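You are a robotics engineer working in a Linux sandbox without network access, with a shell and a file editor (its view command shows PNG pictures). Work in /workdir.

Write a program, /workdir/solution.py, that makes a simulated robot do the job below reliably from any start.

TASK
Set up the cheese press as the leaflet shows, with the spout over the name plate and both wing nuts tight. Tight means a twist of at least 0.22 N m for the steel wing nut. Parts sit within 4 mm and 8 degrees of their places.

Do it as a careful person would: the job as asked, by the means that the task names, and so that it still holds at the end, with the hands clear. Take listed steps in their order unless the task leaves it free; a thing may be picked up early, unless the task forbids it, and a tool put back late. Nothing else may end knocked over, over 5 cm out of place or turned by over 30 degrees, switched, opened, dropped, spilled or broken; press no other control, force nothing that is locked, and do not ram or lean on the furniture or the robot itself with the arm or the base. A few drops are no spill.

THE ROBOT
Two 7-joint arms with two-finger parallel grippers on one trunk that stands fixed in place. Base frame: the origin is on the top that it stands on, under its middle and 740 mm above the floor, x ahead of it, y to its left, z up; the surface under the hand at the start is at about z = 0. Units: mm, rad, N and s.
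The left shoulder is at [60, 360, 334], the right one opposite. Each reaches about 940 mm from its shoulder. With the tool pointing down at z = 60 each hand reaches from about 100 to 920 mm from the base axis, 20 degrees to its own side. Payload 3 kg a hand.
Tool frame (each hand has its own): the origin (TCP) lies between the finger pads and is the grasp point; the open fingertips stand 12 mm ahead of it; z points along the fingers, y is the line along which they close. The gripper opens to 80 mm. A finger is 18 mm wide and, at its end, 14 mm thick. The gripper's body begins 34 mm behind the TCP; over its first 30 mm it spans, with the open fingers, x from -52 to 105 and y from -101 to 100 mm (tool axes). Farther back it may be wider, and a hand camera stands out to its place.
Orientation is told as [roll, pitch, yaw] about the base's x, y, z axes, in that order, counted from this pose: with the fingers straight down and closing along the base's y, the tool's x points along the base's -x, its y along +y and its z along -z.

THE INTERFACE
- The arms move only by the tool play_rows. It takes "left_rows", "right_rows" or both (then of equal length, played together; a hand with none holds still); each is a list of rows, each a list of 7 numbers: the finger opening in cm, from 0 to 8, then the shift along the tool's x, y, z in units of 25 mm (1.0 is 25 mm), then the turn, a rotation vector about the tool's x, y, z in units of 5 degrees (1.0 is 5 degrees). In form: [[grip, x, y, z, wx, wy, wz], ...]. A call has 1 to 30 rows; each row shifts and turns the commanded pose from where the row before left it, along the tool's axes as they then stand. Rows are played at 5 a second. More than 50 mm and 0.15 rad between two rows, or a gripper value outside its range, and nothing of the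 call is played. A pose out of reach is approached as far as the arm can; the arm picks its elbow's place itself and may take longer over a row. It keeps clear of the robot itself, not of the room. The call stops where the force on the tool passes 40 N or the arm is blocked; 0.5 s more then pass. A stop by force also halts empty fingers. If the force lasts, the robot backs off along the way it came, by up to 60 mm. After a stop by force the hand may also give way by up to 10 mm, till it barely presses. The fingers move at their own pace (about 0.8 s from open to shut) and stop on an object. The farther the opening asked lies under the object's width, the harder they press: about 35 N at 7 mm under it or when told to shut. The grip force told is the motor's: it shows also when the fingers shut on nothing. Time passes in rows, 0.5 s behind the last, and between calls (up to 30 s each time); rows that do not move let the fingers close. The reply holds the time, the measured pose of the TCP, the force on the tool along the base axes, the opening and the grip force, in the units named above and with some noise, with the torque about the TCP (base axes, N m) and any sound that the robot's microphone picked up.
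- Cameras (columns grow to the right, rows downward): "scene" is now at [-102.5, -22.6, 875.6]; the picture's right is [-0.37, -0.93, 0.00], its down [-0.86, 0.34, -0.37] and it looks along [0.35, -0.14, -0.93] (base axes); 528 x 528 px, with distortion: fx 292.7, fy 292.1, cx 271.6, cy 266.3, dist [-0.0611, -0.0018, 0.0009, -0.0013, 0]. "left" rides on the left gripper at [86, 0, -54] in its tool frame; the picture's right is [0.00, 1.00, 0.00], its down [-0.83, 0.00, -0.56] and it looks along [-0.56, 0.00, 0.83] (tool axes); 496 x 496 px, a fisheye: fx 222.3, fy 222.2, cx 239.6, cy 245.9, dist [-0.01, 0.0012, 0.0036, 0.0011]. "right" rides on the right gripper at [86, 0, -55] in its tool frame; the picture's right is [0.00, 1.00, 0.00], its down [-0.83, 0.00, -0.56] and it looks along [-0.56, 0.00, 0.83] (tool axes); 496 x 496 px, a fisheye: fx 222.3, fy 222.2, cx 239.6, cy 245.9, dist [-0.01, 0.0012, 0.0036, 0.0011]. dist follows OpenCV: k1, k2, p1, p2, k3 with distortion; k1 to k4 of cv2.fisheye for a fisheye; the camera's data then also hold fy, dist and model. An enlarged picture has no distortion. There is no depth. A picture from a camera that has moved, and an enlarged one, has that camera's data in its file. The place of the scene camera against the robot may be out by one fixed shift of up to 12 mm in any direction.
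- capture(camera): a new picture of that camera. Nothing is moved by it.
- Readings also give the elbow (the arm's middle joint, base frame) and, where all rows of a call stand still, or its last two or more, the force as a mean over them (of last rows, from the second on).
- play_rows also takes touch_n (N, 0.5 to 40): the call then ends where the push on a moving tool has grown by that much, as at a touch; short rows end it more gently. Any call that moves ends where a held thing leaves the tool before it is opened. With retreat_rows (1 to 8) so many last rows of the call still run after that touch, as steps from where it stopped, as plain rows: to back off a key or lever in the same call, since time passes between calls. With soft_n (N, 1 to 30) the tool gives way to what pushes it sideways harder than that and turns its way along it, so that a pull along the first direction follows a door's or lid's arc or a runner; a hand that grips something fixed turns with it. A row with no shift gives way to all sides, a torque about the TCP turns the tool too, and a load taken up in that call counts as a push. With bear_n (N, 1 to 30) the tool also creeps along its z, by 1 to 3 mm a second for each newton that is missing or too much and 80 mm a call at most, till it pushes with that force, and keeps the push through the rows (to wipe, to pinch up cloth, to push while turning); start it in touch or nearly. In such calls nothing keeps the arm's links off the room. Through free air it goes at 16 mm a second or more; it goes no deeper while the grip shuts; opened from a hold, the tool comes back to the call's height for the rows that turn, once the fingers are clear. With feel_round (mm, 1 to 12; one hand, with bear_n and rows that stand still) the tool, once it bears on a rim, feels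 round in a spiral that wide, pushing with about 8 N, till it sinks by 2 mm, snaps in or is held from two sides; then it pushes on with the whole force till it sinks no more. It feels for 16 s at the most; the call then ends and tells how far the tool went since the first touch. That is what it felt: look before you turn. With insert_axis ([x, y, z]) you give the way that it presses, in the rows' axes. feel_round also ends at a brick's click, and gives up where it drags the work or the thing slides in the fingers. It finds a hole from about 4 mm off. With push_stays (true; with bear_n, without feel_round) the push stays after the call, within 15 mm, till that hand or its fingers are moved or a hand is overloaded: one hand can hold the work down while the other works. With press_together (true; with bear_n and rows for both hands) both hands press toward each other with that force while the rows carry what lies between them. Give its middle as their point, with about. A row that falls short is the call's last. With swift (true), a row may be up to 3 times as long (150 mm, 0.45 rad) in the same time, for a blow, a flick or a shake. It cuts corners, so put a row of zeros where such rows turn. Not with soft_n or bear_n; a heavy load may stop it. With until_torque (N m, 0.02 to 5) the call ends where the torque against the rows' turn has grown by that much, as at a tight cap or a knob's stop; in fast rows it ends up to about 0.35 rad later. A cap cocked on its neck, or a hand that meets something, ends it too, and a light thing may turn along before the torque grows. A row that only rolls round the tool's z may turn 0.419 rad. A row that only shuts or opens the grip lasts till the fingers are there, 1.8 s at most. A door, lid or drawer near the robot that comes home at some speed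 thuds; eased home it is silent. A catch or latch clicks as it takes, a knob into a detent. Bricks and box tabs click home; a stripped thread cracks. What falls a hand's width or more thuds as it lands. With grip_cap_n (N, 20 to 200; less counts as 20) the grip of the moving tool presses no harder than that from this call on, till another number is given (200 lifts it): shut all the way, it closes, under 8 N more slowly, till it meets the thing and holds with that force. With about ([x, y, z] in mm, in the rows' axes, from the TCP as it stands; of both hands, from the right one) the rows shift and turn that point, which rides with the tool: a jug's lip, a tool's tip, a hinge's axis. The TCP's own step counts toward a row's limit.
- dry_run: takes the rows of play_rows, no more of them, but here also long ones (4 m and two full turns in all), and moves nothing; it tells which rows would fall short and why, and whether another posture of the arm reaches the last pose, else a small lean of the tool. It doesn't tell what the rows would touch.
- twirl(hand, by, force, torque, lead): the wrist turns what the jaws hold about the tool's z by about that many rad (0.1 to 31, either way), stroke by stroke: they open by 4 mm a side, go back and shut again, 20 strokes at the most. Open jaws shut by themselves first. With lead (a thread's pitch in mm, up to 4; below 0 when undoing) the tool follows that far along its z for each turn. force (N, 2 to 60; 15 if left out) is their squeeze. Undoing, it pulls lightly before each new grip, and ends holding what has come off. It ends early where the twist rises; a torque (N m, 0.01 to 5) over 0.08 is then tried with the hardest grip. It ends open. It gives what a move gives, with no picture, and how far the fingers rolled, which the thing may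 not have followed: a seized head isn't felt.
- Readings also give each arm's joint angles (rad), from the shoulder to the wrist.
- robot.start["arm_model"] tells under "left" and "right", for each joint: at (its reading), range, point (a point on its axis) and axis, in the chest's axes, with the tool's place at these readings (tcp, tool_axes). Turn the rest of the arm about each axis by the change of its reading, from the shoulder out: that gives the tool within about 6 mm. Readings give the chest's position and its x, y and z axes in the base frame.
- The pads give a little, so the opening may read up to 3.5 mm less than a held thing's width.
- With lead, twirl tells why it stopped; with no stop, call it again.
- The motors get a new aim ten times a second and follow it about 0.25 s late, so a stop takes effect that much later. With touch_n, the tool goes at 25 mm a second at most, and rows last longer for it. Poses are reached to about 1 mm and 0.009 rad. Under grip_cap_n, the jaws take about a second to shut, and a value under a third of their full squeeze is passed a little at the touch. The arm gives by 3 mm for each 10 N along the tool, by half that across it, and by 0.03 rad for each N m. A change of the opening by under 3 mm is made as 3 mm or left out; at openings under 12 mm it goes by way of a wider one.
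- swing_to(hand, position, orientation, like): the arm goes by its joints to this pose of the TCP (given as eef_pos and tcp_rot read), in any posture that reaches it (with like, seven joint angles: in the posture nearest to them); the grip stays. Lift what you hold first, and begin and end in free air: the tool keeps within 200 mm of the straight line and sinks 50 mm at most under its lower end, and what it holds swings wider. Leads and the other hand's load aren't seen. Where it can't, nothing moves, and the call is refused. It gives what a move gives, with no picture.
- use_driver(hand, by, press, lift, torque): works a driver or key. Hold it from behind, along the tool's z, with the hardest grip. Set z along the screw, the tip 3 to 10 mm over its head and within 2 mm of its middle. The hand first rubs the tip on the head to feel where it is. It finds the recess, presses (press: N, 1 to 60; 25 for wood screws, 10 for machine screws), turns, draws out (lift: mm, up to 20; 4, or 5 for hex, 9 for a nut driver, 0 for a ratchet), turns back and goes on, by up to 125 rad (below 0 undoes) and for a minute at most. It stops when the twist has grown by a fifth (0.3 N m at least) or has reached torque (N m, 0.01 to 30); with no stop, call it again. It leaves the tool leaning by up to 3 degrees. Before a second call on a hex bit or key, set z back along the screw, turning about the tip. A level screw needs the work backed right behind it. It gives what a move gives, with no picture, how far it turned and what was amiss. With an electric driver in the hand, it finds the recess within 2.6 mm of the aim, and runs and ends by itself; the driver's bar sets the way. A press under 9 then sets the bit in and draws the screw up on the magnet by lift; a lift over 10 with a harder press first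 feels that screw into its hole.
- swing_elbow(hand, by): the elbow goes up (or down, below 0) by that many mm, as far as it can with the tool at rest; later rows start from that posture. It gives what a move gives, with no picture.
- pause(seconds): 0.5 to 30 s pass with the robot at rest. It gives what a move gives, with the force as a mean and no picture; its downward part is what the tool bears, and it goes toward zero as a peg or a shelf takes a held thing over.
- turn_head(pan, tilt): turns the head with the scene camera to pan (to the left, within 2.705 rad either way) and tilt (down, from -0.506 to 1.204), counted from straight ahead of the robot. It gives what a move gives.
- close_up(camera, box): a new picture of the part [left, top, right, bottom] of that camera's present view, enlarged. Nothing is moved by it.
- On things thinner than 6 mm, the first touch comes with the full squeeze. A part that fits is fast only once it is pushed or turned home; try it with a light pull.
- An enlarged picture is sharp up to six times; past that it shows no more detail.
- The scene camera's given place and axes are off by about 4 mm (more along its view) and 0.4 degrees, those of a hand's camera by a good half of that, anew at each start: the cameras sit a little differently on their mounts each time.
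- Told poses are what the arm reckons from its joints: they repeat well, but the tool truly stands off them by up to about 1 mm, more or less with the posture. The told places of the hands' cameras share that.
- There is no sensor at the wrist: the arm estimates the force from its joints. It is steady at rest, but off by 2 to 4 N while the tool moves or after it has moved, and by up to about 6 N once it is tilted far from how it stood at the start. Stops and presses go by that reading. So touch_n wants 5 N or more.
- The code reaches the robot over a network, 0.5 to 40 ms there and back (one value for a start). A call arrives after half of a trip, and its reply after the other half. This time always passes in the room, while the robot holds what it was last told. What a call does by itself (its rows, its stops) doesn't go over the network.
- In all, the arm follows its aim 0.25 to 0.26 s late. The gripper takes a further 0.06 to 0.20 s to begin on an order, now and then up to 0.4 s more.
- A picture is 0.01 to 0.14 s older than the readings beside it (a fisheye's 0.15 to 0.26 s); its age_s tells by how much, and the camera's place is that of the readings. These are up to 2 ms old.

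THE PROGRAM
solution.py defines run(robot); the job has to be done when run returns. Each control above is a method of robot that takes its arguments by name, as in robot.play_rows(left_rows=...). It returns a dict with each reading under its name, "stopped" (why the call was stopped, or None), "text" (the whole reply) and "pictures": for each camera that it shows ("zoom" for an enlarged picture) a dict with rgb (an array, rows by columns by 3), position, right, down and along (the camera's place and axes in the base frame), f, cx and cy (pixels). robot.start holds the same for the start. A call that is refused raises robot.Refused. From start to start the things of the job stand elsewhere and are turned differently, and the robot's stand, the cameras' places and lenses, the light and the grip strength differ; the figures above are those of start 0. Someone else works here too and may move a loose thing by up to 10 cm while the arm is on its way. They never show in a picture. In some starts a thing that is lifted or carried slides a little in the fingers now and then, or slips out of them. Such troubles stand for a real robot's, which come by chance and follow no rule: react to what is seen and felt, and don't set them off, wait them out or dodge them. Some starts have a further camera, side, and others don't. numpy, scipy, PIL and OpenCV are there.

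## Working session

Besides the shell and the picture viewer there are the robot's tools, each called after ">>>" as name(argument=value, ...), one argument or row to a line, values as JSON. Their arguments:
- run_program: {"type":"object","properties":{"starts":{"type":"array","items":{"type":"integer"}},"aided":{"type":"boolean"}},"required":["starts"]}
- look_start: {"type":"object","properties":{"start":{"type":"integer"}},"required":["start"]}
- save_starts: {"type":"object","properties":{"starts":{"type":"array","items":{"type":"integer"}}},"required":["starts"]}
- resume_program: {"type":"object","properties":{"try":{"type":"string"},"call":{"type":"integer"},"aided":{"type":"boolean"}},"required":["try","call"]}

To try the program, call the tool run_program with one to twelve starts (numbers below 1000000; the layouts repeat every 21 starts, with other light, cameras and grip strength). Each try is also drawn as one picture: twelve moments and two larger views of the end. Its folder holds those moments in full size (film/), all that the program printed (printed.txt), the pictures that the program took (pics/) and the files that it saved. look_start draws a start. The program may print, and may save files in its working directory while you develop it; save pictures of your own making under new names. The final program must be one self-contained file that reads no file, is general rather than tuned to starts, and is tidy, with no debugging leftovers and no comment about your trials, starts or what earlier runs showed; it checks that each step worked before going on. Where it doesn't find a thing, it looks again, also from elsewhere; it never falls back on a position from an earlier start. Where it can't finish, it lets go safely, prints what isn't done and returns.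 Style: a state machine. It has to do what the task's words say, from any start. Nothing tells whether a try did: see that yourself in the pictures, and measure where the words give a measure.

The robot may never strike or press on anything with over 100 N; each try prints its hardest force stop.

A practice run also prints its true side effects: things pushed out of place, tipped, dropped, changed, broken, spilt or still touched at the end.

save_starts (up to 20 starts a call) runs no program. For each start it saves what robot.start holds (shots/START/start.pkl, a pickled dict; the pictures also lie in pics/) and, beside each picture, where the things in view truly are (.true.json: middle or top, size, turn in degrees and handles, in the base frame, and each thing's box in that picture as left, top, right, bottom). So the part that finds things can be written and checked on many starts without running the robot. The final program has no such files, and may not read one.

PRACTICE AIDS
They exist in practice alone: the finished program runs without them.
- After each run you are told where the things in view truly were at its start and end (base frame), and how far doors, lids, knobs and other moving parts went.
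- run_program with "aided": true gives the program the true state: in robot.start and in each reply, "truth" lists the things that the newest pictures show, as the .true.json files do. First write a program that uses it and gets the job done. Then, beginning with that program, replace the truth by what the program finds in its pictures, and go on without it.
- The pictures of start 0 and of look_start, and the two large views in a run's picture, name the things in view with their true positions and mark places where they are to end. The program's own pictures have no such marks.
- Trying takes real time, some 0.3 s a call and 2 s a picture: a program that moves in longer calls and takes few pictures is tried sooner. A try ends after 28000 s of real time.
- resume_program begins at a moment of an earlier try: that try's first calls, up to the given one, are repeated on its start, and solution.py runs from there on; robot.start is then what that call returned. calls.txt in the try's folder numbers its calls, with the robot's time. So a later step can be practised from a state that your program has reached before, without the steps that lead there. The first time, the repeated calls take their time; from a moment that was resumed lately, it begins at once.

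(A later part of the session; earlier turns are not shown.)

```bash
cd /workdir; cat src/f_see.py src/g_kind.py
```

```text
# ---------------------------------------------------------------------------------------------
# Pictures, and fitting shapes to them
# ---------------------------------------------------------------------------------------------
def tones(rgb):
    """Brightness, redness and yellowness as logarithms, so that exposure and cast only shift them."""
    red, green, blue = cv2.split(np.log(rgb.astype(np.float32) + 6))
    return cv2.merge([(red + 2 * green + blue) / 4, red - green, (red + green) / 2 - blue])


class View:
    """A picture's tones with its camera, and what is known to stand in the way."""

    def __init__(self, tone, camera, focal, centre, bend=None, cover=NOTHING):
        self.tone, self.camera, self.cover = tone, camera, cover
        self.focal, self.centre, self.bend = np.array(focal, float), np.array(centre, float), bend
        self.cache = {}

    @classmethod
    def of(cls, picture, shift=NONE, cover=NOTHING):
        axes = np.column_stack([picture[name] for name in ("right", "down", "along")])
        camera = Pose(picture["position"] + shift, Rotation.from_matrix(axes).as_matrix())
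        return cls(tones(picture["rgb"]), camera, (picture["f"], picture.get("fy", picture["f"])),
                   (picture["cx"], picture["cy"]), picture.get("dist"), cover)

    def project(self, points):
        """Pixels of the points, and which of them lie in the picture."""
        local = (points - self.camera.p) @ self.camera.R
        if self.bend is None:
            plane, inside = local[..., :2] / np.maximum(local[..., 2:], 1), local[..., 2] > 1
        else:
            off = np.linalg.norm(local[..., :2], axis=-1, keepdims=True) + 1e-9
            angle = np.arctan2(off, local[..., 2:])
            plane = local[..., :2] / off * angle * np.polyval([*self.bend[::-1], 1], angle ** 2)
            inside = angle[..., 0] < FISHEYE_ANGLE
        pixels = plane * self.focal + self.centre
        return pixels, inside & (pixels > 1).all(-1) & (pixels < np.array(self.tone.shape[1::-1]) - 2).all(-1)

    def place(self, pixels, z):
        """Where the rays of a picture without distortion meet the height z."""
        plane = (np.asarray(pixels, float) - self.centre) / self.focal
        rays = np.concatenate([plane, np.ones_like(plane[..., :1])], -1) @ self.camera.R.T
        return self.camera.p + rays * (z - self.camera.p[2]) / rays[..., 2:]

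    def grain(self, points, directions):
        """Millimetres per pixel at the points, along the directions."""
        return 0.1 / (np.linalg.norm(self.project(points + 0.1 * directions)[0] - self.project(points)[0], axis=-1) + 1e-9)

    def blurred(self, blur):
        if ("tone", blur) not in self.cache:
            self.cache["tone", blur] = cv2.GaussianBlur(self.tone * EDGE_TONES, (0, 0), blur)
        return self.cache["tone", blur]

    def grain_field(self, blur):
        """The direction of the edges as vectors of the doubled angle, near 1 long on a clear edge."""
        if ("field", blur) not in self.cache:
            dx, dy = (cv2.Sobel(self.blurred(blur), -1, *order, scale=blur / 8) for order in ((1, 0), (0, 1)))
            xx, yy, xy = (dx * dx).sum(2), (dy * dy).sum(2), (dx * dy).sum(2)
            field = cv2.merge([xx - yy, 2 * xy]) / (xx + yy + FAINT_EDGE ** 2)[..., None]
            self.cache["field", blur] = cv2.GaussianBlur(field, (0, 0), blur * 0.7)
        return self.cache["field", blur]

    def outline(self, shape, cover=NOTHING):
        outline = shape.outline(self.camera.p, self.cover + cover)
        inside = self.project(outline[0])[1]
        return [column[inside] for column in outline]


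FISHEYE_ANGLE = 1.05
EDGE_TONES = np.array([1.0, 2.0, 1.2], np.float32)
FAINT_EDGE = 0.03
SEEN = 0.5
BLURS = np.array([0.8, 1.3, 2.0, 3.0, 4.5, 7.0])


def sample(image, pixels):
    """The image at rows of pixels."""
    return cv2.remap(image, pixels.astype(np.float32), None, cv2.INTER_LINEAR, borderMode=cv2.BORDER_REPLICATE)


def blur_for(pixels):
    return float(BLURS[np.abs(np.log(BLURS / pixels)).argmin()])


def edge_offsets(view, points, tangents, across, reach):
    """For each edge sample, how far across it the picture's edge lies (mm), and how clear that is."""
    grain = view.grain(points, across)
    reach = np.maximum(reach, 2.5 * grain)
    blur = blur_for(np.median(reach / grain) / 7)
    steps = np.linspace(-1, 1, 25)
    ends = [view.project(points + way * reach[:, None] * across)[0] for way in (-1, 0, 1)]
    along = unit(view.project(points + 0.1 * tangents)[0] - ends[1] + 1e-9) * blur * 1.5
    pixels = ends[1][:, None] + (ends[2] - ends[0])[:, None] / 2 * steps[:, None]
    profile = sum(sample(view.blurred(blur), pixels + way * along[:, None]) for way in (-1, 0, 1)) / 3
    slope = np.linalg.norm(np.gradient(profile, axis=1), axis=2) * (12 * blur * grain / reach)[:, None]
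    left, middle, right = slope[:, :-2], slope[:, 1:-1], slope[:, 2:]
    clear = middle ** 2 / (middle ** 2 + FAINT_EDGE ** 2) * ((middle > left) & (middle >= right))
    rows, best = np.arange(len(points)), (clear * middle ** 0.3 * np.exp(-1.5 * steps[1:-1] ** 2)).argmax(1)
    left, middle, right = left[rows, best], middle[rows, best], right[rows, best]
    between = np.clip((right - left) / (2 * (2 * middle - left - right) + 1e-9), -0.5, 0.5)
    return (steps[best + 1] + between / 12) * reach, clear[rows, best], grain


@dataclass
class Fit:
    pose: Pose
    match: float
    count: float


ON_TABLE = np.array([20.0, 20, 0, 0, 0, 0.3])
ROUND_ON_TABLE = np.array([20.0, 20, 0, 0, 0, 0])


def refine(shape, pose, views, freedom, reach, axes=np.eye(3), cover=NOTHING):
    """Moves the shape onto the pictures' edges. The freedom gives the spread of its shifts and turns in the axes."""
    middle = shape.edges[:, :3].mean(0)
    total, match, count = np.zeros(6), 0.0, 0.0
    for span in (*np.geomspace(reach, min(reach, 0.9), 5), 0.9):
        centre, placed, rows = pose.apply(middle), shape.at(pose), []
        for view in views:
            points, tangents, across, weight, _ = view.outline(placed, cover)
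            if len(points) > 3:
                offset, clear, grain = edge_offsets(view, points, tangents, across, span)
                levers = np.hstack([across @ axes, np.cross(points - centre, across) @ axes]) * freedom
                rows.append(np.column_stack([levers, offset, weight, clear, np.maximum(grain * 0.8, span / 4 + 0.1)]))
        if not rows:
            return Fit(pose, 0.0, 0.0)
        rows = np.vstack(rows)
        levers, (offset, weight, clear, noise) = rows[:, :6], rows[:, 6:].T
        step = np.zeros(6)
        for width in (4.0, 2.5, 1.5, 1.5):
            trust = weight * clear / (1 + ((offset - levers @ step) / (width * noise)) ** 2) ** 2 / (3 * noise) ** 2
            step = np.linalg.solve(levers.T * trust @ levers + np.eye(6), levers.T * trust @ offset - total)
        total += step
        rot = turn(axes @ (step * freedom)[3:], 1.0)
        pose = Pose(centre + axes @ (step * freedom)[:3] + rot @ (pose.p - centre), rot @ pose.R)
        count = weight.sum()
        match = (weight * clear * np.exp(-((offset - levers @ step) / (2 * noise)) ** 2)).sum() / count
    return Fit(pose, match, count)


def scan(shape, guesses, view, reach, cover=NOTHING, keep=3):
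    """Slides each guess over the level ground within the reach; gives the poses that meet the most edges."""
    found = []
    grain = float(view.grain(guesses[0].p, view.camera.R[:, 0]))
    pitch = max(reach / 9, 1.5 * grain)
    field = view.grain_field(blur_for(0.6 * pitch / grain))
    line_of = np.arange(-np.ceil(reach / pitch), np.ceil(reach / pitch) + 1) * pitch
    shifts = np.array([(x, y, 0) for x in line_of for y in line_of if np.hypot(x, y) <= reach + pitch])
    for guess in guesses:
        points, tangents, _, weight, _ = view.outline(shape.at(guess), cover)
        if len(points) < 8:
            continue
        pixels = view.project(points)[0]
        along, east, north = ((view.project(points + way * 0.1)[0] - pixels) * 10 for way in (tangents, *np.eye(3)[:2]))
        angle = 2 * np.arctan2(along[:, 0], -along[:, 1])
        moved = pixels + shifts[:, :1, None] * east + shifts[:, 1:2, None] * north
        score = np.einsum("gnk,kn->g", sample(field, moved), weight * [np.cos(angle), np.sin(angle)]) / (weight.sum() + 5)
        for _ in range(2):
            best = score.argmax()
            found.append((score[best], guess.shifted(shifts[best])))
            score[np.linalg.norm(shifts - shifts[best], axis=1) < 3 * pitch] = -1
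    return [pose for _, pose in sorted(found, key=lambda entry: -entry[0])[:keep]], pitch


def plan_view(views, x_range, y_range):
    """Blends pictures from one place into one that looks straight down, a millimetre of the table a pixel."""
    eye = views[0].camera.p
    x, y = np.meshgrid(np.arange(*x_range, dtype=np.float32), np.arange(*y_range, dtype=np.float32)[::-1])
    ground = np.stack([x, y, np.zeros_like(x)], -1)
    total, weights = np.zeros(ground.shape, np.float32), np.zeros(x.shape, np.float32)
    for view in views:
        pixels, inside = view.project(ground)
        tone = sample(view.tone, pixels)
        shared = inside & (weights > 0)
        if shared.any():
            tone += np.median(total[shared][::17] / weights[shared][::17, None] - tone[shared][::17], axis=0)
        border = np.minimum(pixels, np.array(view.tone.shape[1::-1]) - pixels).min(-1)
        weight = inside * (np.clip(border / 30, 0, 1) * (view.focal[0] / 300) ** 3 if view.bend is None else 0.01)
        total += tone * weight[..., None]
        weights += weight
    camera = Pose(eye, np.diag([1.0, -1.0, -1.0]))
    return View(total / (weights[..., None] + 1e-9), camera, (eye[2], eye[2]), (eye[0] - x[0, 0], y[0, 0] - eye[1]),
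                cover=views[0].cover)
# ---------------------------------------------------------------------------------------------
# The things of the job
# ---------------------------------------------------------------------------------------------
# Colours as tones against the table's, with their spread.
WOOD = ((0.58, -0.15, -0.09), (0.25, 0.06, 0.10))
METAL = ((0.40, -0.30, -0.46), (0.45, 0.08, 0.10))
WHITE = ((0.75, -0.29, -0.40), (0.45, 0.09, 0.16))
GREEN = ((0.00, -0.80, -0.36), (0.80, 0.25, 0.25))
REDWOOD = ((-0.14, 0.07, 0.00), (0.14, 0.04, 0.08))
BARE = ((0.00, 0.00, 0.00), (0.30, 0.07, 0.11))
ANY_BARE = ((-0.05, 0.00, 0.00), (0.25, 0.06, 0.08))

ON_SIDE = Pose(NONE, turn((1, 0, 0), np.pi / 2))
HALF_TURN = flat(0, 0, 0, np.pi)


@dataclass
class Rest:
    """A way to lie on the table. The period is the turn after which it looks the same; 0 if it always does."""
    pose: Pose
    period: float


@dataclass
class Grasp:
    """The tool's pose in the thing's frame, and how much less liked it is than the best."""
    pose: Pose
    cost: float


@dataclass(eq=False)
class Kind:
    """Spins are the poses under which it stays the same; width is the gap of the jaws on it."""
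    name: str
    shape: Shape
    colour: tuple
    rests: list
    spins: list = None
    grasps: list = None
    opening: float = 0.0
    width: tuple = None
    balls: np.ndarray = None
    tilt: float = 1.5

    @property
    def middle(self):
        return (self.shape.corners.min(0) + self.shape.corners.max(0)) / 2

    @property
    def size(self):
        return float(np.linalg.norm(self.shape.corners - self.middle, axis=1).max())

    def load(self, grip, gap=None):
        """The load of a hand that holds it, with the thing at the pose grip in the tool frame."""
        return Load(gap or self.width[1], np.column_stack([grip.apply(self.balls[:, :3]), self.balls[:, 3]]), self.tilt)


def resting(shape, rot, period):
    corners = shape.corners @ rot.T
    return Rest(Pose(-at_height((corners.min(0) + corners.max(0)) / 2, corners[:, 2].min()), rot), period)


def twice(shape):
    return shape + shape.at(HALF_TURN)


def yaws(count):
    return [flat(0, 0, 0, 2 * np.pi * k / count) for k in range(count)]


def balls(radius, *centres):
    return np.array([(*centre, radius) for centre in np.vstack(centres)])


def pinches(point, yaw, leans, by_tips=False, cost=0.0):
    """Grasps round the point. A low thing is taken by the tips, near the corner that points away from the hand."""
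    grasps = []
    for lean in leans:
        rot, slant = tool_down(yaw, lean), np.sin(2 * lean)
        on_pad = np.array([4 * slant, 0, 5 + 2 * abs(slant)]) if by_tips else NONE
        grasps.append(Grasp(Pose(point - rot @ on_pad, rot), cost + min(abs(lean), 0.8) * (3.0 if lean > 0 else 4.0)))
    return grasps


def leaflet_shape():
    to_card = Pose(NONE, np.array([[0, 0, 1], [1, 0, 0], [0, 1, 0]], float))
    return slab([(-96.5, 0), (96.5, 0), (66, 265)], -209, 209, 12).at(to_card)


ROD = drum(ROD_R, BOARD_TOP, ROD_TOP, 8, 1).at(flat(ROD_X, 0))
BOARD = box((-BOARD_HALF[0], BOARD_HALF[0]), (-BOARD_HALF[1], BOARD_HALF[1]), (0, BOARD_TOP), 6, 2.2)
WING_OUTLINE = [(7.3, 11.5), (8.3, 3), (15.2, 4.7), (20.8, 12.5), (20.8, 20.4), (15.7, 22.9), (11.4, 20.4)]
TRAY_SHAPE = (drum(TRAY_R, 0, TRAY_TOP, 5, 0.6, TRAY_R - 3.3, TRAY_FLOOR) + marks(ring(50, 9.5, 6))
              + drum(4.7, TRAY_R, SPOUT_END, 2).at(ON_SIDE.shifted(UP * 10.5)))
HOOP_SHAPE = drum(HOOP_R, 0, HOOP_TOP, 5, 0, HOOP_R - HOOP_WALL, CURD_TOP)
FOLLOWER_SHAPE = drum(DISC_R, 0, DISC_TOP, 4, 0.5) + drum(KNOB_R, DISC_TOP, KNOB_TOP, 3, 3)
PUSHER_SHAPE = drum(PUSHER_R, 0, PUSHER_TOP, 2.5, 1) + marks(ring(KNOB_R + 1, 0, 2, -1, -1))
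BEAM_SHAPE = (box((-BEAM_HALF[0], BEAM_HALF[0]), (-BEAM_HALF[1], BEAM_HALF[1]), (0, BEAM_TOP), 4)
              + twice(marks(ring(BEAM_HOLE_R, BEAM_TOP, 1.5, -1), ring(BEAM_HOLE_R, 0, 1.5, -1, -1)).at(flat(ROD_X, 0))))
SPRING_SHAPE = drum(SPRING_R, 0, SPRING_TOP, 1.5, 0, SPRING_BORE_R, -5) + marks(ring(SPRING_BORE_R, 0, 1.5, -1, -1))
NUT_SHAPE = drum(BOSS_R, 0, BOSS_TOP, 2, 1) + twice(slab(WING_OUTLINE, -1, 1, 2.1).at(ON_SIDE))
ROD_END = drum(ROD_R, ROD_TOP - 40, ROD_TOP, 1.5, 1)
LEANS = (0.0, 0.3, -0.3, 0.55, -0.55, 0.8, -0.8, 1.0, -1.0, 1.25, -1.25, 1.57, -1.57)

LEAFLET = Kind("leaflet", leaflet_shape(), WHITE, [Rest(ORIGIN, 2 * np.pi)])
BASE = Kind("base", BOARD + twice(ROD), WOOD, [Rest(ORIGIN, np.pi)])
TRAY = Kind("drip tray", TRAY_SHAPE, METAL, [Rest(ORIGIN, 2 * np.pi)], [ORIGIN],
            [grasp for angle in np.radians(np.arange(-60, 241, 15)) for side in (np.pi / 2, -np.pi / 2)
             for grasp in pinches(yawed(angle) @ (TRAY_R - 1, 0, 22), angle + side, LEANS[:5])],
            16, (1.5, 7), balls(18, circle(50, 10, 8), [(0, -80, 10)]), 0.35)
HOOP = Kind("curd hoop", HOOP_SHAPE, WHITE, [Rest(ORIGIN, 0), resting(HOOP_SHAPE, ON_SIDE.R, 2 * np.pi)], yaws(16),
            [grasp for yaw in (0, np.pi) for grasp in pinches((0, HOOP_R - 1.5, 70), yaw, LEANS[:9])],
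            16, (1.5, 7), balls(19, circle(29, 15, 6), circle(29, 55, 6)), 0.35)
FOLLOWER = Kind("follower", FOLLOWER_SHAPE, WOOD, [Rest(ORIGIN, 0)], yaws(12), pinches((0, 0, 30), 0, LEANS[:5]),
                45, (20, 26), balls(14, circle(30, 10, 6)), 0.9)
PUSHER = Kind("pusher", PUSHER_SHAPE, REDWOOD, [Rest(ORIGIN, 0), resting(PUSHER_SHAPE, ON_SIDE.R, 2 * np.pi)],
              yaws(12), pinches((0, 0, 41), 0, LEANS), 66, (37, 44), balls(25, [(0, 0, 18)]), 0.9)
BEAM = Kind("beam", BEAM_SHAPE, WOOD, [Rest(ORIGIN, np.pi), resting(BEAM_SHAPE, ON_SIDE.R, np.pi)], yaws(2),
            pinches((0, 0, 17), 0, LEANS[:5]), 58, (31, 37), balls(19, [(x, 0, 11) for x in range(-96, 97, 24)]), 0.6)
SPRING = Kind("spring", SPRING_SHAPE, GREEN, [Rest(ORIGIN, 0), resting(SPRING_SHAPE, ON_SIDE.R, np.pi)],
              [spin @ end for spin in yaws(12) for end in (ORIGIN, Pose(UP * SPRING_TOP, TOOL_DOWN))],
              pinches((0, 0, 23), 0, LEANS, True), 40, (14, 20), balls(11, [(0, 0, 9)]))
NUT = Kind("wing nut", NUT_SHAPE, METAL,
           [resting(NUT_SHAPE, turn((0, 1, 0), roll) @ ON_SIDE.R, 2 * np.pi) for roll in (0, 0.37, -0.37)]
           + [Rest(ORIGIN, np.pi)], yaws(2),
           [grasp for skew in (0, 0.37, -0.37) for grasp in pinches((0, 0, WING_GRIP), np.pi / 2 + skew, LEANS, True,
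                                                                    8 * abs(skew))],
           56, (36, 44), balls(10, [(0, 0, 7)]))


@dataclass(eq=False)
class Thing:
    kind: Kind
    pose: Pose
    match: float = 1.0
    on_press: bool = False

    @property
    def shape(self):
        return self.kind.shape.at(self.pose)

    @property
    def middle(self):
        return self.pose.apply(self.kind.middle)

    @property
    def solids(self):
        return [prism_round(hull, hull[:, 2].min(), hull[:, 2].max(), 2) for hull in self.shape.hulls]
```

```bash
cd /workdir; cat src/h_find.py src/i_room.py; cat dev/aid.py
```

```text
# ---------------------------------------------------------------------------------------------
# Finding the things on the table
# ---------------------------------------------------------------------------------------------
TABLE_X, TABLE_LENGTH, WALL_GAP = (-80.0, 775.0), 1395.0, 70.0
CELL = 3
ROBOT_SHAPE = drum(62, 0, 140, 99) + drum(40, 0, 450, 99) + together(
    (box((-95, 85), (-100, 100), (0, 40), 99) + drum(78, 0, 140, 99).at(flat(50, 0))
     + drum(68, 0, 450, 99).at(flat(60, 0))).at(flat(0, y)) for y in (-360, 360))


def likeness(tone, colour):
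    mean, spread = np.array(colour, np.float32)
    return np.exp(-0.5 * (((tone - mean) / spread) ** 2).sum(-1))


def paint(image, pixels, value):
    cv2.fillConvexPoly(image, cv2.convexHull(np.clip(pixels, -9999, 9999).round().astype(np.int32)), value)


def disc(radius):
    return cv2.getStructuringElement(cv2.MORPH_ELLIPSE, (2 * int(radius) + 1,) * 2)


def on_table(points, table, margin):
    """Which points lie on the table, whose left edge is at y = table."""
    x, y = points[..., 0], points[..., 1]
    return (x > TABLE_X[0] + margin) & (x < TABLE_X[1] - margin) & (y > table - TABLE_LENGTH + margin) & (y < table - margin)


class Chart:
    """A plan view with its tones against the table's, and the part of it that is not yet accounted for."""

    def __init__(self, view):
        self.view = view
        tone = cv2.resize(view.tone, None, fx=1 / CELL, fy=1 / CELL, interpolation=cv2.INTER_AREA)
        cells = np.stack(np.meshgrid(np.arange(tone.shape[1]), np.arange(tone.shape[0])), -1)
        self.ground = view.place(cells * CELL + (CELL - 1) / 2, 0)
        x, y = self.ground[..., 0], self.ground[..., 1]
        table = np.median(tone[(x > 130) & (x < 520) & (np.abs(y) < 450)], axis=0)
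        for _ in range(2):
            bare = (likeness(tone - table, BARE) ** 2 + 1e-3)[..., None] * np.ones(3, np.float32)
            table = cv2.GaussianBlur(tone * bare, (0, 0), 45 / CELL) / cv2.GaussianBlur(bare, (0, 0), 45 / CELL)
            table = np.median(table[(x > 130) & (x < 520) & (np.abs(y) < 450)], axis=0) * 0.2 + table * 0.8
        self.plain, self.tone = tone, tone - table
        self.open = np.ones(x.shape, np.uint8)
        self.account_for(view.cover + ROBOT_SHAPE)

    def cells(self, points):
        return (self.view.project(points)[0] - (CELL - 1) / 2) / CELL

    def silhouette(self, shape):
        inside = np.zeros_like(self.open)
        for hull in shape.hulls:
            paint(inside, self.cells(hull), 1)
        return inside

    def account_for(self, shape, margin=0):
        self.open &= 1 - cv2.dilate(self.silhouette(shape), disc(margin / CELL))

    def left_edge(self):
        """The y of the table's edge along the wall."""
        x, y = self.ground[0, :, 0], self.ground[3:-3, 0, 1]
        rows = np.median(self.plain[:, (x > 130) & (x < 700), 1:], axis=1)
        step = np.linalg.norm(rows[6:] - rows[:-6], axis=1) + np.linalg.norm(rows[4:-2] - rows[2:-4], axis=1)
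        return y[(step * (y > 420)).argmax()]

    def clutter(self, table, width):
        """Solids round the unknown things of that width or more, which are then accounted for."""
        strange = (likeness(self.tone, ANY_BARE) < 0.25) & (self.ground[..., 0] > 140) & on_table(self.ground, table, 6)
        strange = cv2.morphologyEx(strange * self.open, cv2.MORPH_OPEN, disc(1))
        strange = cv2.morphologyEx(cv2.morphologyEx(strange, cv2.MORPH_CLOSE, disc(3)), cv2.MORPH_OPEN, disc(2))
        count, labels = cv2.connectedComponents(strange)
        solids = []
        for patch in (labels == label for label in range(1, count)):
            inner = 2 * CELL * cv2.distanceTransform(patch.astype(np.uint8), cv2.DIST_L2, 3).max()
            if inner >= width:
                points = self.ground[patch]
                paint(self.open, self.cells(np.vstack([points + shift for shift in circle(10, 0, 8)])), 0)
                if points[:, 1].mean() * self.view.camera.p[1] > 0:
                    solids.append(prism_round(points, 0, min(175, 3.5 * inner), 12))
        return solids

    def guesses(self, kind, rest, table, keep):
        """Poses at which the kind's colour fills its outline and ends there."""
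        like = likeness(self.tone, kind.colour) * self.open
        hulls = [rest.pose.apply(hull) for hull in kind.shape.hulls[:1 if kind is BASE else None]]
        if kind is LEAFLET:
            hulls = box((-210, 210), (-96.5, -72), (0, 24), 99).hulls
        height = np.vstack(hulls)[:, 2].max() * 0.75
        scale = self.view.camera.p[2] / (self.view.camera.p[2] - height) / CELL
        size = int(np.linalg.norm(np.vstack(hulls)[:, :2], axis=1).max() * scale) + 7
        angles = np.arange(0, max(rest.period, 0.01), np.pi / 18 if size > 40 else np.pi / 9)
        if kind is LEAFLET:
            angles = np.radians(np.arange(-120, -59, 3))
        scores = []
        for yaw in angles:
            inside = np.zeros((2 * size + 1,) * 2, np.uint8)
            for hull in hulls:
                paint(inside, (hull @ yawed(yaw).T)[:, :2] * (scale, -scale) + size, 1)
            around = cv2.dilate(inside, disc(6)) - cv2.dilate(inside, disc(2))
            scores.append(cv2.filter2D(like, -1, inside / inside.sum() - around / around.sum(),
                                       borderType=cv2.BORDER_CONSTANT))
        score, yaw = np.max(scores, 0), angles[np.argmax(scores, 0)]
        places = self.view.camera.p + (self.ground - self.view.camera.p) / (scale * CELL)
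        score *= on_table(places, table, 22)
        found = []
        while len(found) < keep and score.max() > 0.12:
            peak = np.unravel_index(score.argmax(), score.shape)
            found.append((score[peak], flat(*places[peak][:2], 0, yaw[peak])))
            cv2.circle(score, (int(peak[1]), int(peak[0])), min(size - 2, 14), 0, -1)
        return found

    def colour_share(self, thing):
        """How well the open part of the thing's outline is filled with its colour, and how much of it is open."""
        inside = self.silhouette(thing.shape)
        shown = (inside & self.open) > 0
        return likeness(self.tone[shown], thing.kind.colour).sum() / (shown.sum() + 1), shown.sum() / (inside.sum() + 1)


def locate(shape, guesses, views, reach, freedom, cover=NOTHING):
    """The best fit of the shape near the guesses."""
    starts, pitch = [], 0.0
    for view in views:
        more, step = scan(shape, guesses, view, reach, cover)
        starts, pitch = starts + more, max(pitch, step)
    fits = [refine(shape, start, views, freedom, 1.5 * pitch, cover=cover) for start in starts]
    return max(fits, key=lambda fit: fit.match * fit.count / (fit.count + 10), default=Fit(guesses[0], 0.0, 0.0))


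def turns_of(kind, rest, spot):
    """Poses that a rough guess of a resting thing may stand for."""
    if kind is TRAY:
        angles = np.arange(0, 2 * np.pi, 0.08)
    elif not rest.period:
        angles = [0.0]
    elif kind in (LEAFLET, BASE, BEAM):
        angles = np.arange(-3, 4) * 0.035
    else:
        angles = np.add.outer(np.arange(0, rest.period, np.pi), np.arange(-2, 3) * 0.17).ravel()
    return [spot @ flat(0, 0, 0, yaw) @ rest.pose for yaw in angles]


def find(kind, charts, table, known, rests):
    """All that looks like the kind in the charts, best first."""
    cover, found = together(thing.shape for thing in known), []
    for rest in rests:
        guesses = sorted(((*guess, chart) for chart in charts for guess in chart.guesses(kind, rest, table, 8)),
                         key=lambda guess: -guess[0])
        for score, spot, chart in guesses[:12]:
            if score < 0.45 * guesses[0][0]:
                break
            freedom = ON_TABLE if rest.period else ROUND_ON_TABLE
            fit = locate(kind.shape, turns_of(kind, rest, spot), [chart.view], 30 if kind is LEAFLET else 14, freedom, cover)
            thing = Thing(kind, fit.pose)
            share, shown = chart.colour_share(thing)
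            thing.match = fit.match * min(1, share / 0.35) * min(1, shown / 0.8) * fit.count / (fit.count + 5)
            thing.info = (score, fit.match, share, shown, fit.count)
            found.append(thing)
    return sorted(found, key=lambda thing: -thing.match)


def pick_out(kind, count, charts, table, known, doubted=()):
    """Up to so many things of the kind, which are then accounted for. Other rests are tried if the first is poor."""
    def worth(thing):
        return thing.match * 0.7 ** sum(k is kind and np.linalg.norm(p - thing.middle) < 15 for k, p in doubted)

    found = []
    for rests in (kind.rests[:1], kind.rests[1:]):
        found = sorted(found + find(kind, charts, table, known, rests), key=worth, reverse=True)
        best = []
        for thing in found:
            if worth(thing) > 0.35 and all(np.linalg.norm(thing.middle - other.middle) > 17 for other in best):
                best.append(thing)
        if len(best) >= count and worth(best[count - 1]) > 0.7:
            break
    for thing in best[:count]:
        for chart in charts:
            chart.account_for(thing.shape, 6)
    return best[:count]


# ---------------------------------------------------------------------------------------------
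# The hand cameras
# ---------------------------------------------------------------------------------------------
# The borders of one finger's black pad in the tool frame, with the jaws wide open.
PAD_LINES = np.array([[(7.5, 50.1, -3.95), (8.0, 49.75, 8.1)], [(5.8, 48.95, -4.9), (-8.7, 48.95, -4.9)],
                      [(7.45, 43, 10.6), (7.45, 48, 10.6)], [(-9.95, 42, -4.85), (-9.95, 48, -4.85)]])
PADS = marks(*(line(a * (1, side, 1), b * (1, side, 1), NONE, NONE, 0.6) for a, b in PAD_LINES for side in (1, -1)))


class Eye:
    """A hand's camera, with the shift that corrects its told place."""

    def __init__(self, hand):
        self.hand, self.shift = hand, NONE

    def view(self, picture):
        return View.of(picture, self.hand.pose.R @ self.shift, gripper_shape(self.hand.gap).at(self.hand.pose))

    def wide(self):
        self.hand.link.call("pause", seconds=0.5)
        return self.view(self.hand.link.call("capture", camera=self.hand.side)["pictures"][self.hand.side])

    def zoom(self, wide, points):
        pixels, last = wide.project(points)[0], len(wide.tone) - 1
        half = np.clip(np.ptp(pixels, axis=0).max() / 2, 25, last / 2)
        middle = np.clip((pixels.min(0) + pixels.max(0)) / 2, half, last - half)
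        region = [int(value) for value in (*(middle - half), *(middle + half))]
        return self.view(self.hand.link.call("close_up", camera=self.hand.side, box=region)["pictures"]["zoom"])

    def best(self, wide, shape, margin):
        """An enlarged view of the shape if it shows small, else the wide one."""
        points = np.vstack([shape.corners + shift for shift in circle(margin, 0, 4)])
        pixels, inside = wide.project(points)
        return self.zoom(wide, points) if inside.all() and np.ptp(pixels, axis=0).max() < 200 else wide

    def plan_view(self):
        wide = self.wide()
        x, y = wide.camera.p[:2].round()
        outward = 1 if self.hand.side == "left" else -1
        tiles = [self.zoom(wide, circle(325, 0, 8, x + dx, y + outward * dy)[1::2])
                 for dx in (-170, 230) for dy in (-480, -90, 300)]
        return plan_view([wide, *tiles], (-100, 900), (y - 660, y + 660))

    def calibrate(self):
        """Finds the camera's true place from where it sees the open fingers."""
        self.hand.jaws(80)
        self.shift = NONE
        view = self.zoom(self.wide(), self.hand.pose.apply([(0, -58, 0), (0, 58, 0)]))
        view.cover, tool = NOTHING, self.hand.pose
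        fit = max((refine(PADS, tool @ flat(0, y, z), [view], np.array([4, 4, 4, 0, 0, 0.0]), 2.5, tool.R)
                   for y in (-3, 0, 3) for z in (-3, 0, 3)), key=lambda fit: fit.match)
        if fit.match < 0.6:
            raise Trouble(f"the {self.hand.side} camera does not show the fingers")
        self.shift = -tool.inverse().apply(fit.pose.p)


# ---------------------------------------------------------------------------------------------
# What is known of the room
# ---------------------------------------------------------------------------------------------
BACK_WALL = prism(1275, 0, 0, 2000, 0, (500, 2000))


class Room:
    def __init__(self):
        self.table = None
        self.leaflet = None
        self.base = None
        self.clutter = []
        self.loose = []
        self.placed = []
        self.doubted = []

    @property
    def press(self):
        return [self.base, *self.placed]

    @property
    def things(self):
        return [thing for thing in (self.leaflet, *self.press, *self.loose) if thing]

    def cover(self, *left_out):
        return together(thing.shape for thing in self.things if thing not in left_out)

    def solids(self):
        """The solids that the arms keep clear of, by the thing that they belong to."""
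        solids = {thing: thing.solids for thing in (*self.loose, *self.placed)}
        solids["room"] = [BACK_WALL, prism(0, self.table + WALL_GAP + 1000, 0, 2000, 0, (2000, 1000)), *self.clutter]
        if self.base:
            solids["board"], solids["rods"] = self.base.solids[:1], self.base.solids[1:]
        if self.leaflet:
            pose = self.leaflet.pose
            solids["leaflet"] = [prism(*pose.p[:2], 0, 268, 4, (214, 96.5), pose.yaw, 0.58)]
        return solids

    def move_press(self, change):
        for thing in self.press:
            thing.pose = change @ thing.pose

    def fit_press(self, views, reach, cover=NOTHING):
        """Fits the base with all that is on it; it counts as moved only if it is seen well."""
        pose = self.base.pose
        whole = together(thing.shape for thing in self.press).at(pose.inverse())
        fit = locate(whole, [pose], views, reach, ON_TABLE, cover + self.cover(*self.press))
        if fit.match > SEEN and fit.count > 40:
            self.move_press(fit.pose @ pose.inverse())
            return True
        return False

    def survey(self, views, wanted):
        """Finds the base, the wanted kinds and what else stands on the table."""
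        charts = [Chart(view) for view in views]
        if self.table is None:
            self.table = charts[0].left_edge()
        self.loose, self.clutter, known = [], [], []

        def look_for(kind, count=1):
            found = pick_out(kind, count, charts, self.table, known, self.doubted) if count else []
            known.extend(found)
            return found

        self.leaflet = next(iter(look_for(LEAFLET)), self.leaflet)
        if self.base is None:
            self.base = next(iter(look_for(BASE)), None)
        elif not self.fit_press(views, 8):
            for base in pick_out(BASE, 1, charts, self.table, known):
                turned = wrap(base.pose.yaw - self.base.pose.yaw, np.pi)
                self.move_press(flat(*base.pose.p, self.base.pose.yaw + turned) @ self.base.pose.inverse())
        if self.base:
            known.extend(thing for thing in self.press if thing not in known)
            for chart in charts:
                chart.account_for(together(thing.shape for thing in self.press), 6)
        for kinds, width in (((TRAY, HOOP, BEAM, FOLLOWER), 62), ((SPRING, NUT, PUSHER), 18)):
            for kind in kinds:
                self.loose += look_for(kind, wanted.count(kind))
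            self.clutter += [solid for chart in charts for solid in chart.clutter(self.table, width)]

    def free_spots(self, thing, count):
        """Well spread places on the table with room for the thing, each with its cost."""
        spots = np.array([(x, y, 10.0) for x in range(170, 621, 30) for y in range(-660, 661, 30)])
        solids = [solid for owner, own in self.solids().items() if owner is not thing for solid in own]
        free = prism_distance(spots, solids + ROBOT_SOLIDS) - thing.kind.size
        cost = (np.linalg.norm(spots[:, :2] - (400, 0.4 * self.base.pose.p[1]), axis=1) / 130
                + np.maximum(0, 70 - free) / 25)
        cost[(free < 15) | ~on_table(spots, self.table, thing.kind.size + 60)] = np.inf
        found = []
        while len(found) < count and np.isfinite(cost.min()):
            best = cost.argmin()
            found.append((spots[best, :2], cost[best]))
            cost[np.linalg.norm(spots - spots[best], axis=1) < 110] = np.inf
        return found


import time as _time
np.set_printoptions(precision=2,suppress=True,linewidth=200)
_LOG=[None]
def log(*a):
    if _LOG[0] is None: _LOG[0]=open('log.txt','w')
    print(*a,file=_LOG[0],flush=True)
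_call=Link.call
_N=[0]
def _logged(self,name,**kw):
    t=_time.time(); _N[0]+=1
    try: r=_call(self,name,**kw)
    except Trouble as e:
        log('  #%d'%_N[0],name,'REFUSED',e,kw if name=='swing_to' else ''); raise
    if 'truth' in r and r['truth']: self.truth=r['truth']
    h=kw.get('hand') or ('left' if 'left_rows' in kw else 'right' if 'right_rows' in kw else None)
    if h and h+'_eef_pos' in r:
        ex=[l[:230] for l in r['text'].split('\n') if not l.startswith(('xx','left_','right_','chest','head','time','left joints','right joints'))]
        opt={k:v for k,v in kw.items() if k not in('left_rows','right_rows','hand','position','orientation','like')}
        log('  #%d %s %s t%.1f p%s r%s F%s T%s g%.1f/%.0f'%(_N[0],name[:5],h[0],r['time'],r[h+'_eef_pos'],r[h+'_tcp_rot'],r[h+'_wrist_force'],r[h+'_wrist_torque'],r[h+'_finger_gap'],r[h+'_grasp_force']),opt or '',ex or '', 'qerr %.2f'%np.abs(np.array(r[h+'_joint angles'])-kw['like']).max() if 'like' in kw else '',np.array(r[h+'_joint angles']) if 'like' in kw else '')
    return r
Link.call=_logged
def true_things(truth,name): return [t for t in truth if t['name']==name]
def true_solids(truth):
    S={}
    for i,t in enumerate(truth):
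        x,y,_=t['centre']; a=np.radians(t['yaw']); sx,sy,sz=t['size']; z0,z1=t['foot_top_z']; n=t['name']
        F=flat(x,y,0,a)
        if n=='press base':
            S['board']=[prism(x,y,0,BOARD_TOP,0,BOARD_HALF,a)]
            S['rods']=[prism(*F.apply([s*ROD_X,0,0])[:2],0,ROD_TOP,ROD_R+1) for s in(-1,1)]
        elif n=='cheese press leaflet':
            S[n]=[prism(*F.apply([0,(v-96)/2+48,0])[:2],0,h,5,(210,(96-v)/2),a) for v,h in((-96,55),(-64,110),(-32,165),(0,215),(32,265))]
        elif n in('canning jar','curd hoop','follower disc','pusher block','press spring'):
            S[n+str(i)]=[prism(x,y,z0,z1,sx/2+1)]
        elif n=='steel wing nut': S[n+str(i)]=[prism(x,y,z0,z1,1,(21,11.5),a)]
        else: S[n+str(i)]=[prism(x,y,z0,z1,1,(sx/2,sy/2),a)]
    S['walls']=[prism(1275,0,0,2000,0,(500,2000)),prism(0,1640,0,2000,0,(2000,1000))]
    return S
def key_of(S,name,p):
    return min((k for k in S if k.startswith(name)),key=lambda k:np.hypot(S[k][0][0]-p[0],S[k][0][1]-p[1]))
def proj(pic,P):
    d=np.array(P,float)-pic['position']
    x,y,z=d@pic['right'],d@pic['down'],d@pic['along']
    if pic.get('model')=='fisheye':
        r=np.hypot(x,y)+1e-9; th=np.arctan2(r,z); return pic['cx']+pic['f']*th*x/r, pic['cy']+pic['f']*th*y/r
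    return pic['cx']+pic['f']*x/z, pic['cy']+pic['f']*y/z
def snap(link,cam,P=None,half=42,full=False):
    pic=link.call('capture',camera=cam)['pictures'][cam]
    if P is not None:
        u,v=proj(pic,P); link.call('close_up',camera=cam,box=[int(u-half),int(v-half),int(u+half),int(v+half)])
def guard(seconds):
    import threading,os,sys
    def stop():
        print('GUARD: out of real time',flush=True)
        import faulthandler; faulthandler.dump_traceback(file=sys.stdout); sys.stdout.flush(); os._exit(3)
    t=threading.Timer(seconds,stop); t.daemon=True; t.start()
def setup(robot,seconds=600):
    if seconds: guard(seconds)
    link=Link(robot); link.truth=robot.start.get('truth')
    if 'arm_model' not in link.readings:
        link.readings=dict(link.readings,arm_model={h:{'range':[[-2.86234, 2.86234], [-1.72788, 1.72788], [-2.86234, 2.86234], [0.10472, 3.03687], [-2.86234, 2.86234], [-0.57596, 3.12414], [-3.64774, 2.07694]]} for h in('left','right')})
    L,R=Hand(link,'left'),Hand(link,'right')
    for h in(L,R): h.opening=0. if h.read('grasp_force')>5 else min(h.gap,80.)
    return link,L,R,Planner([L,R])
```

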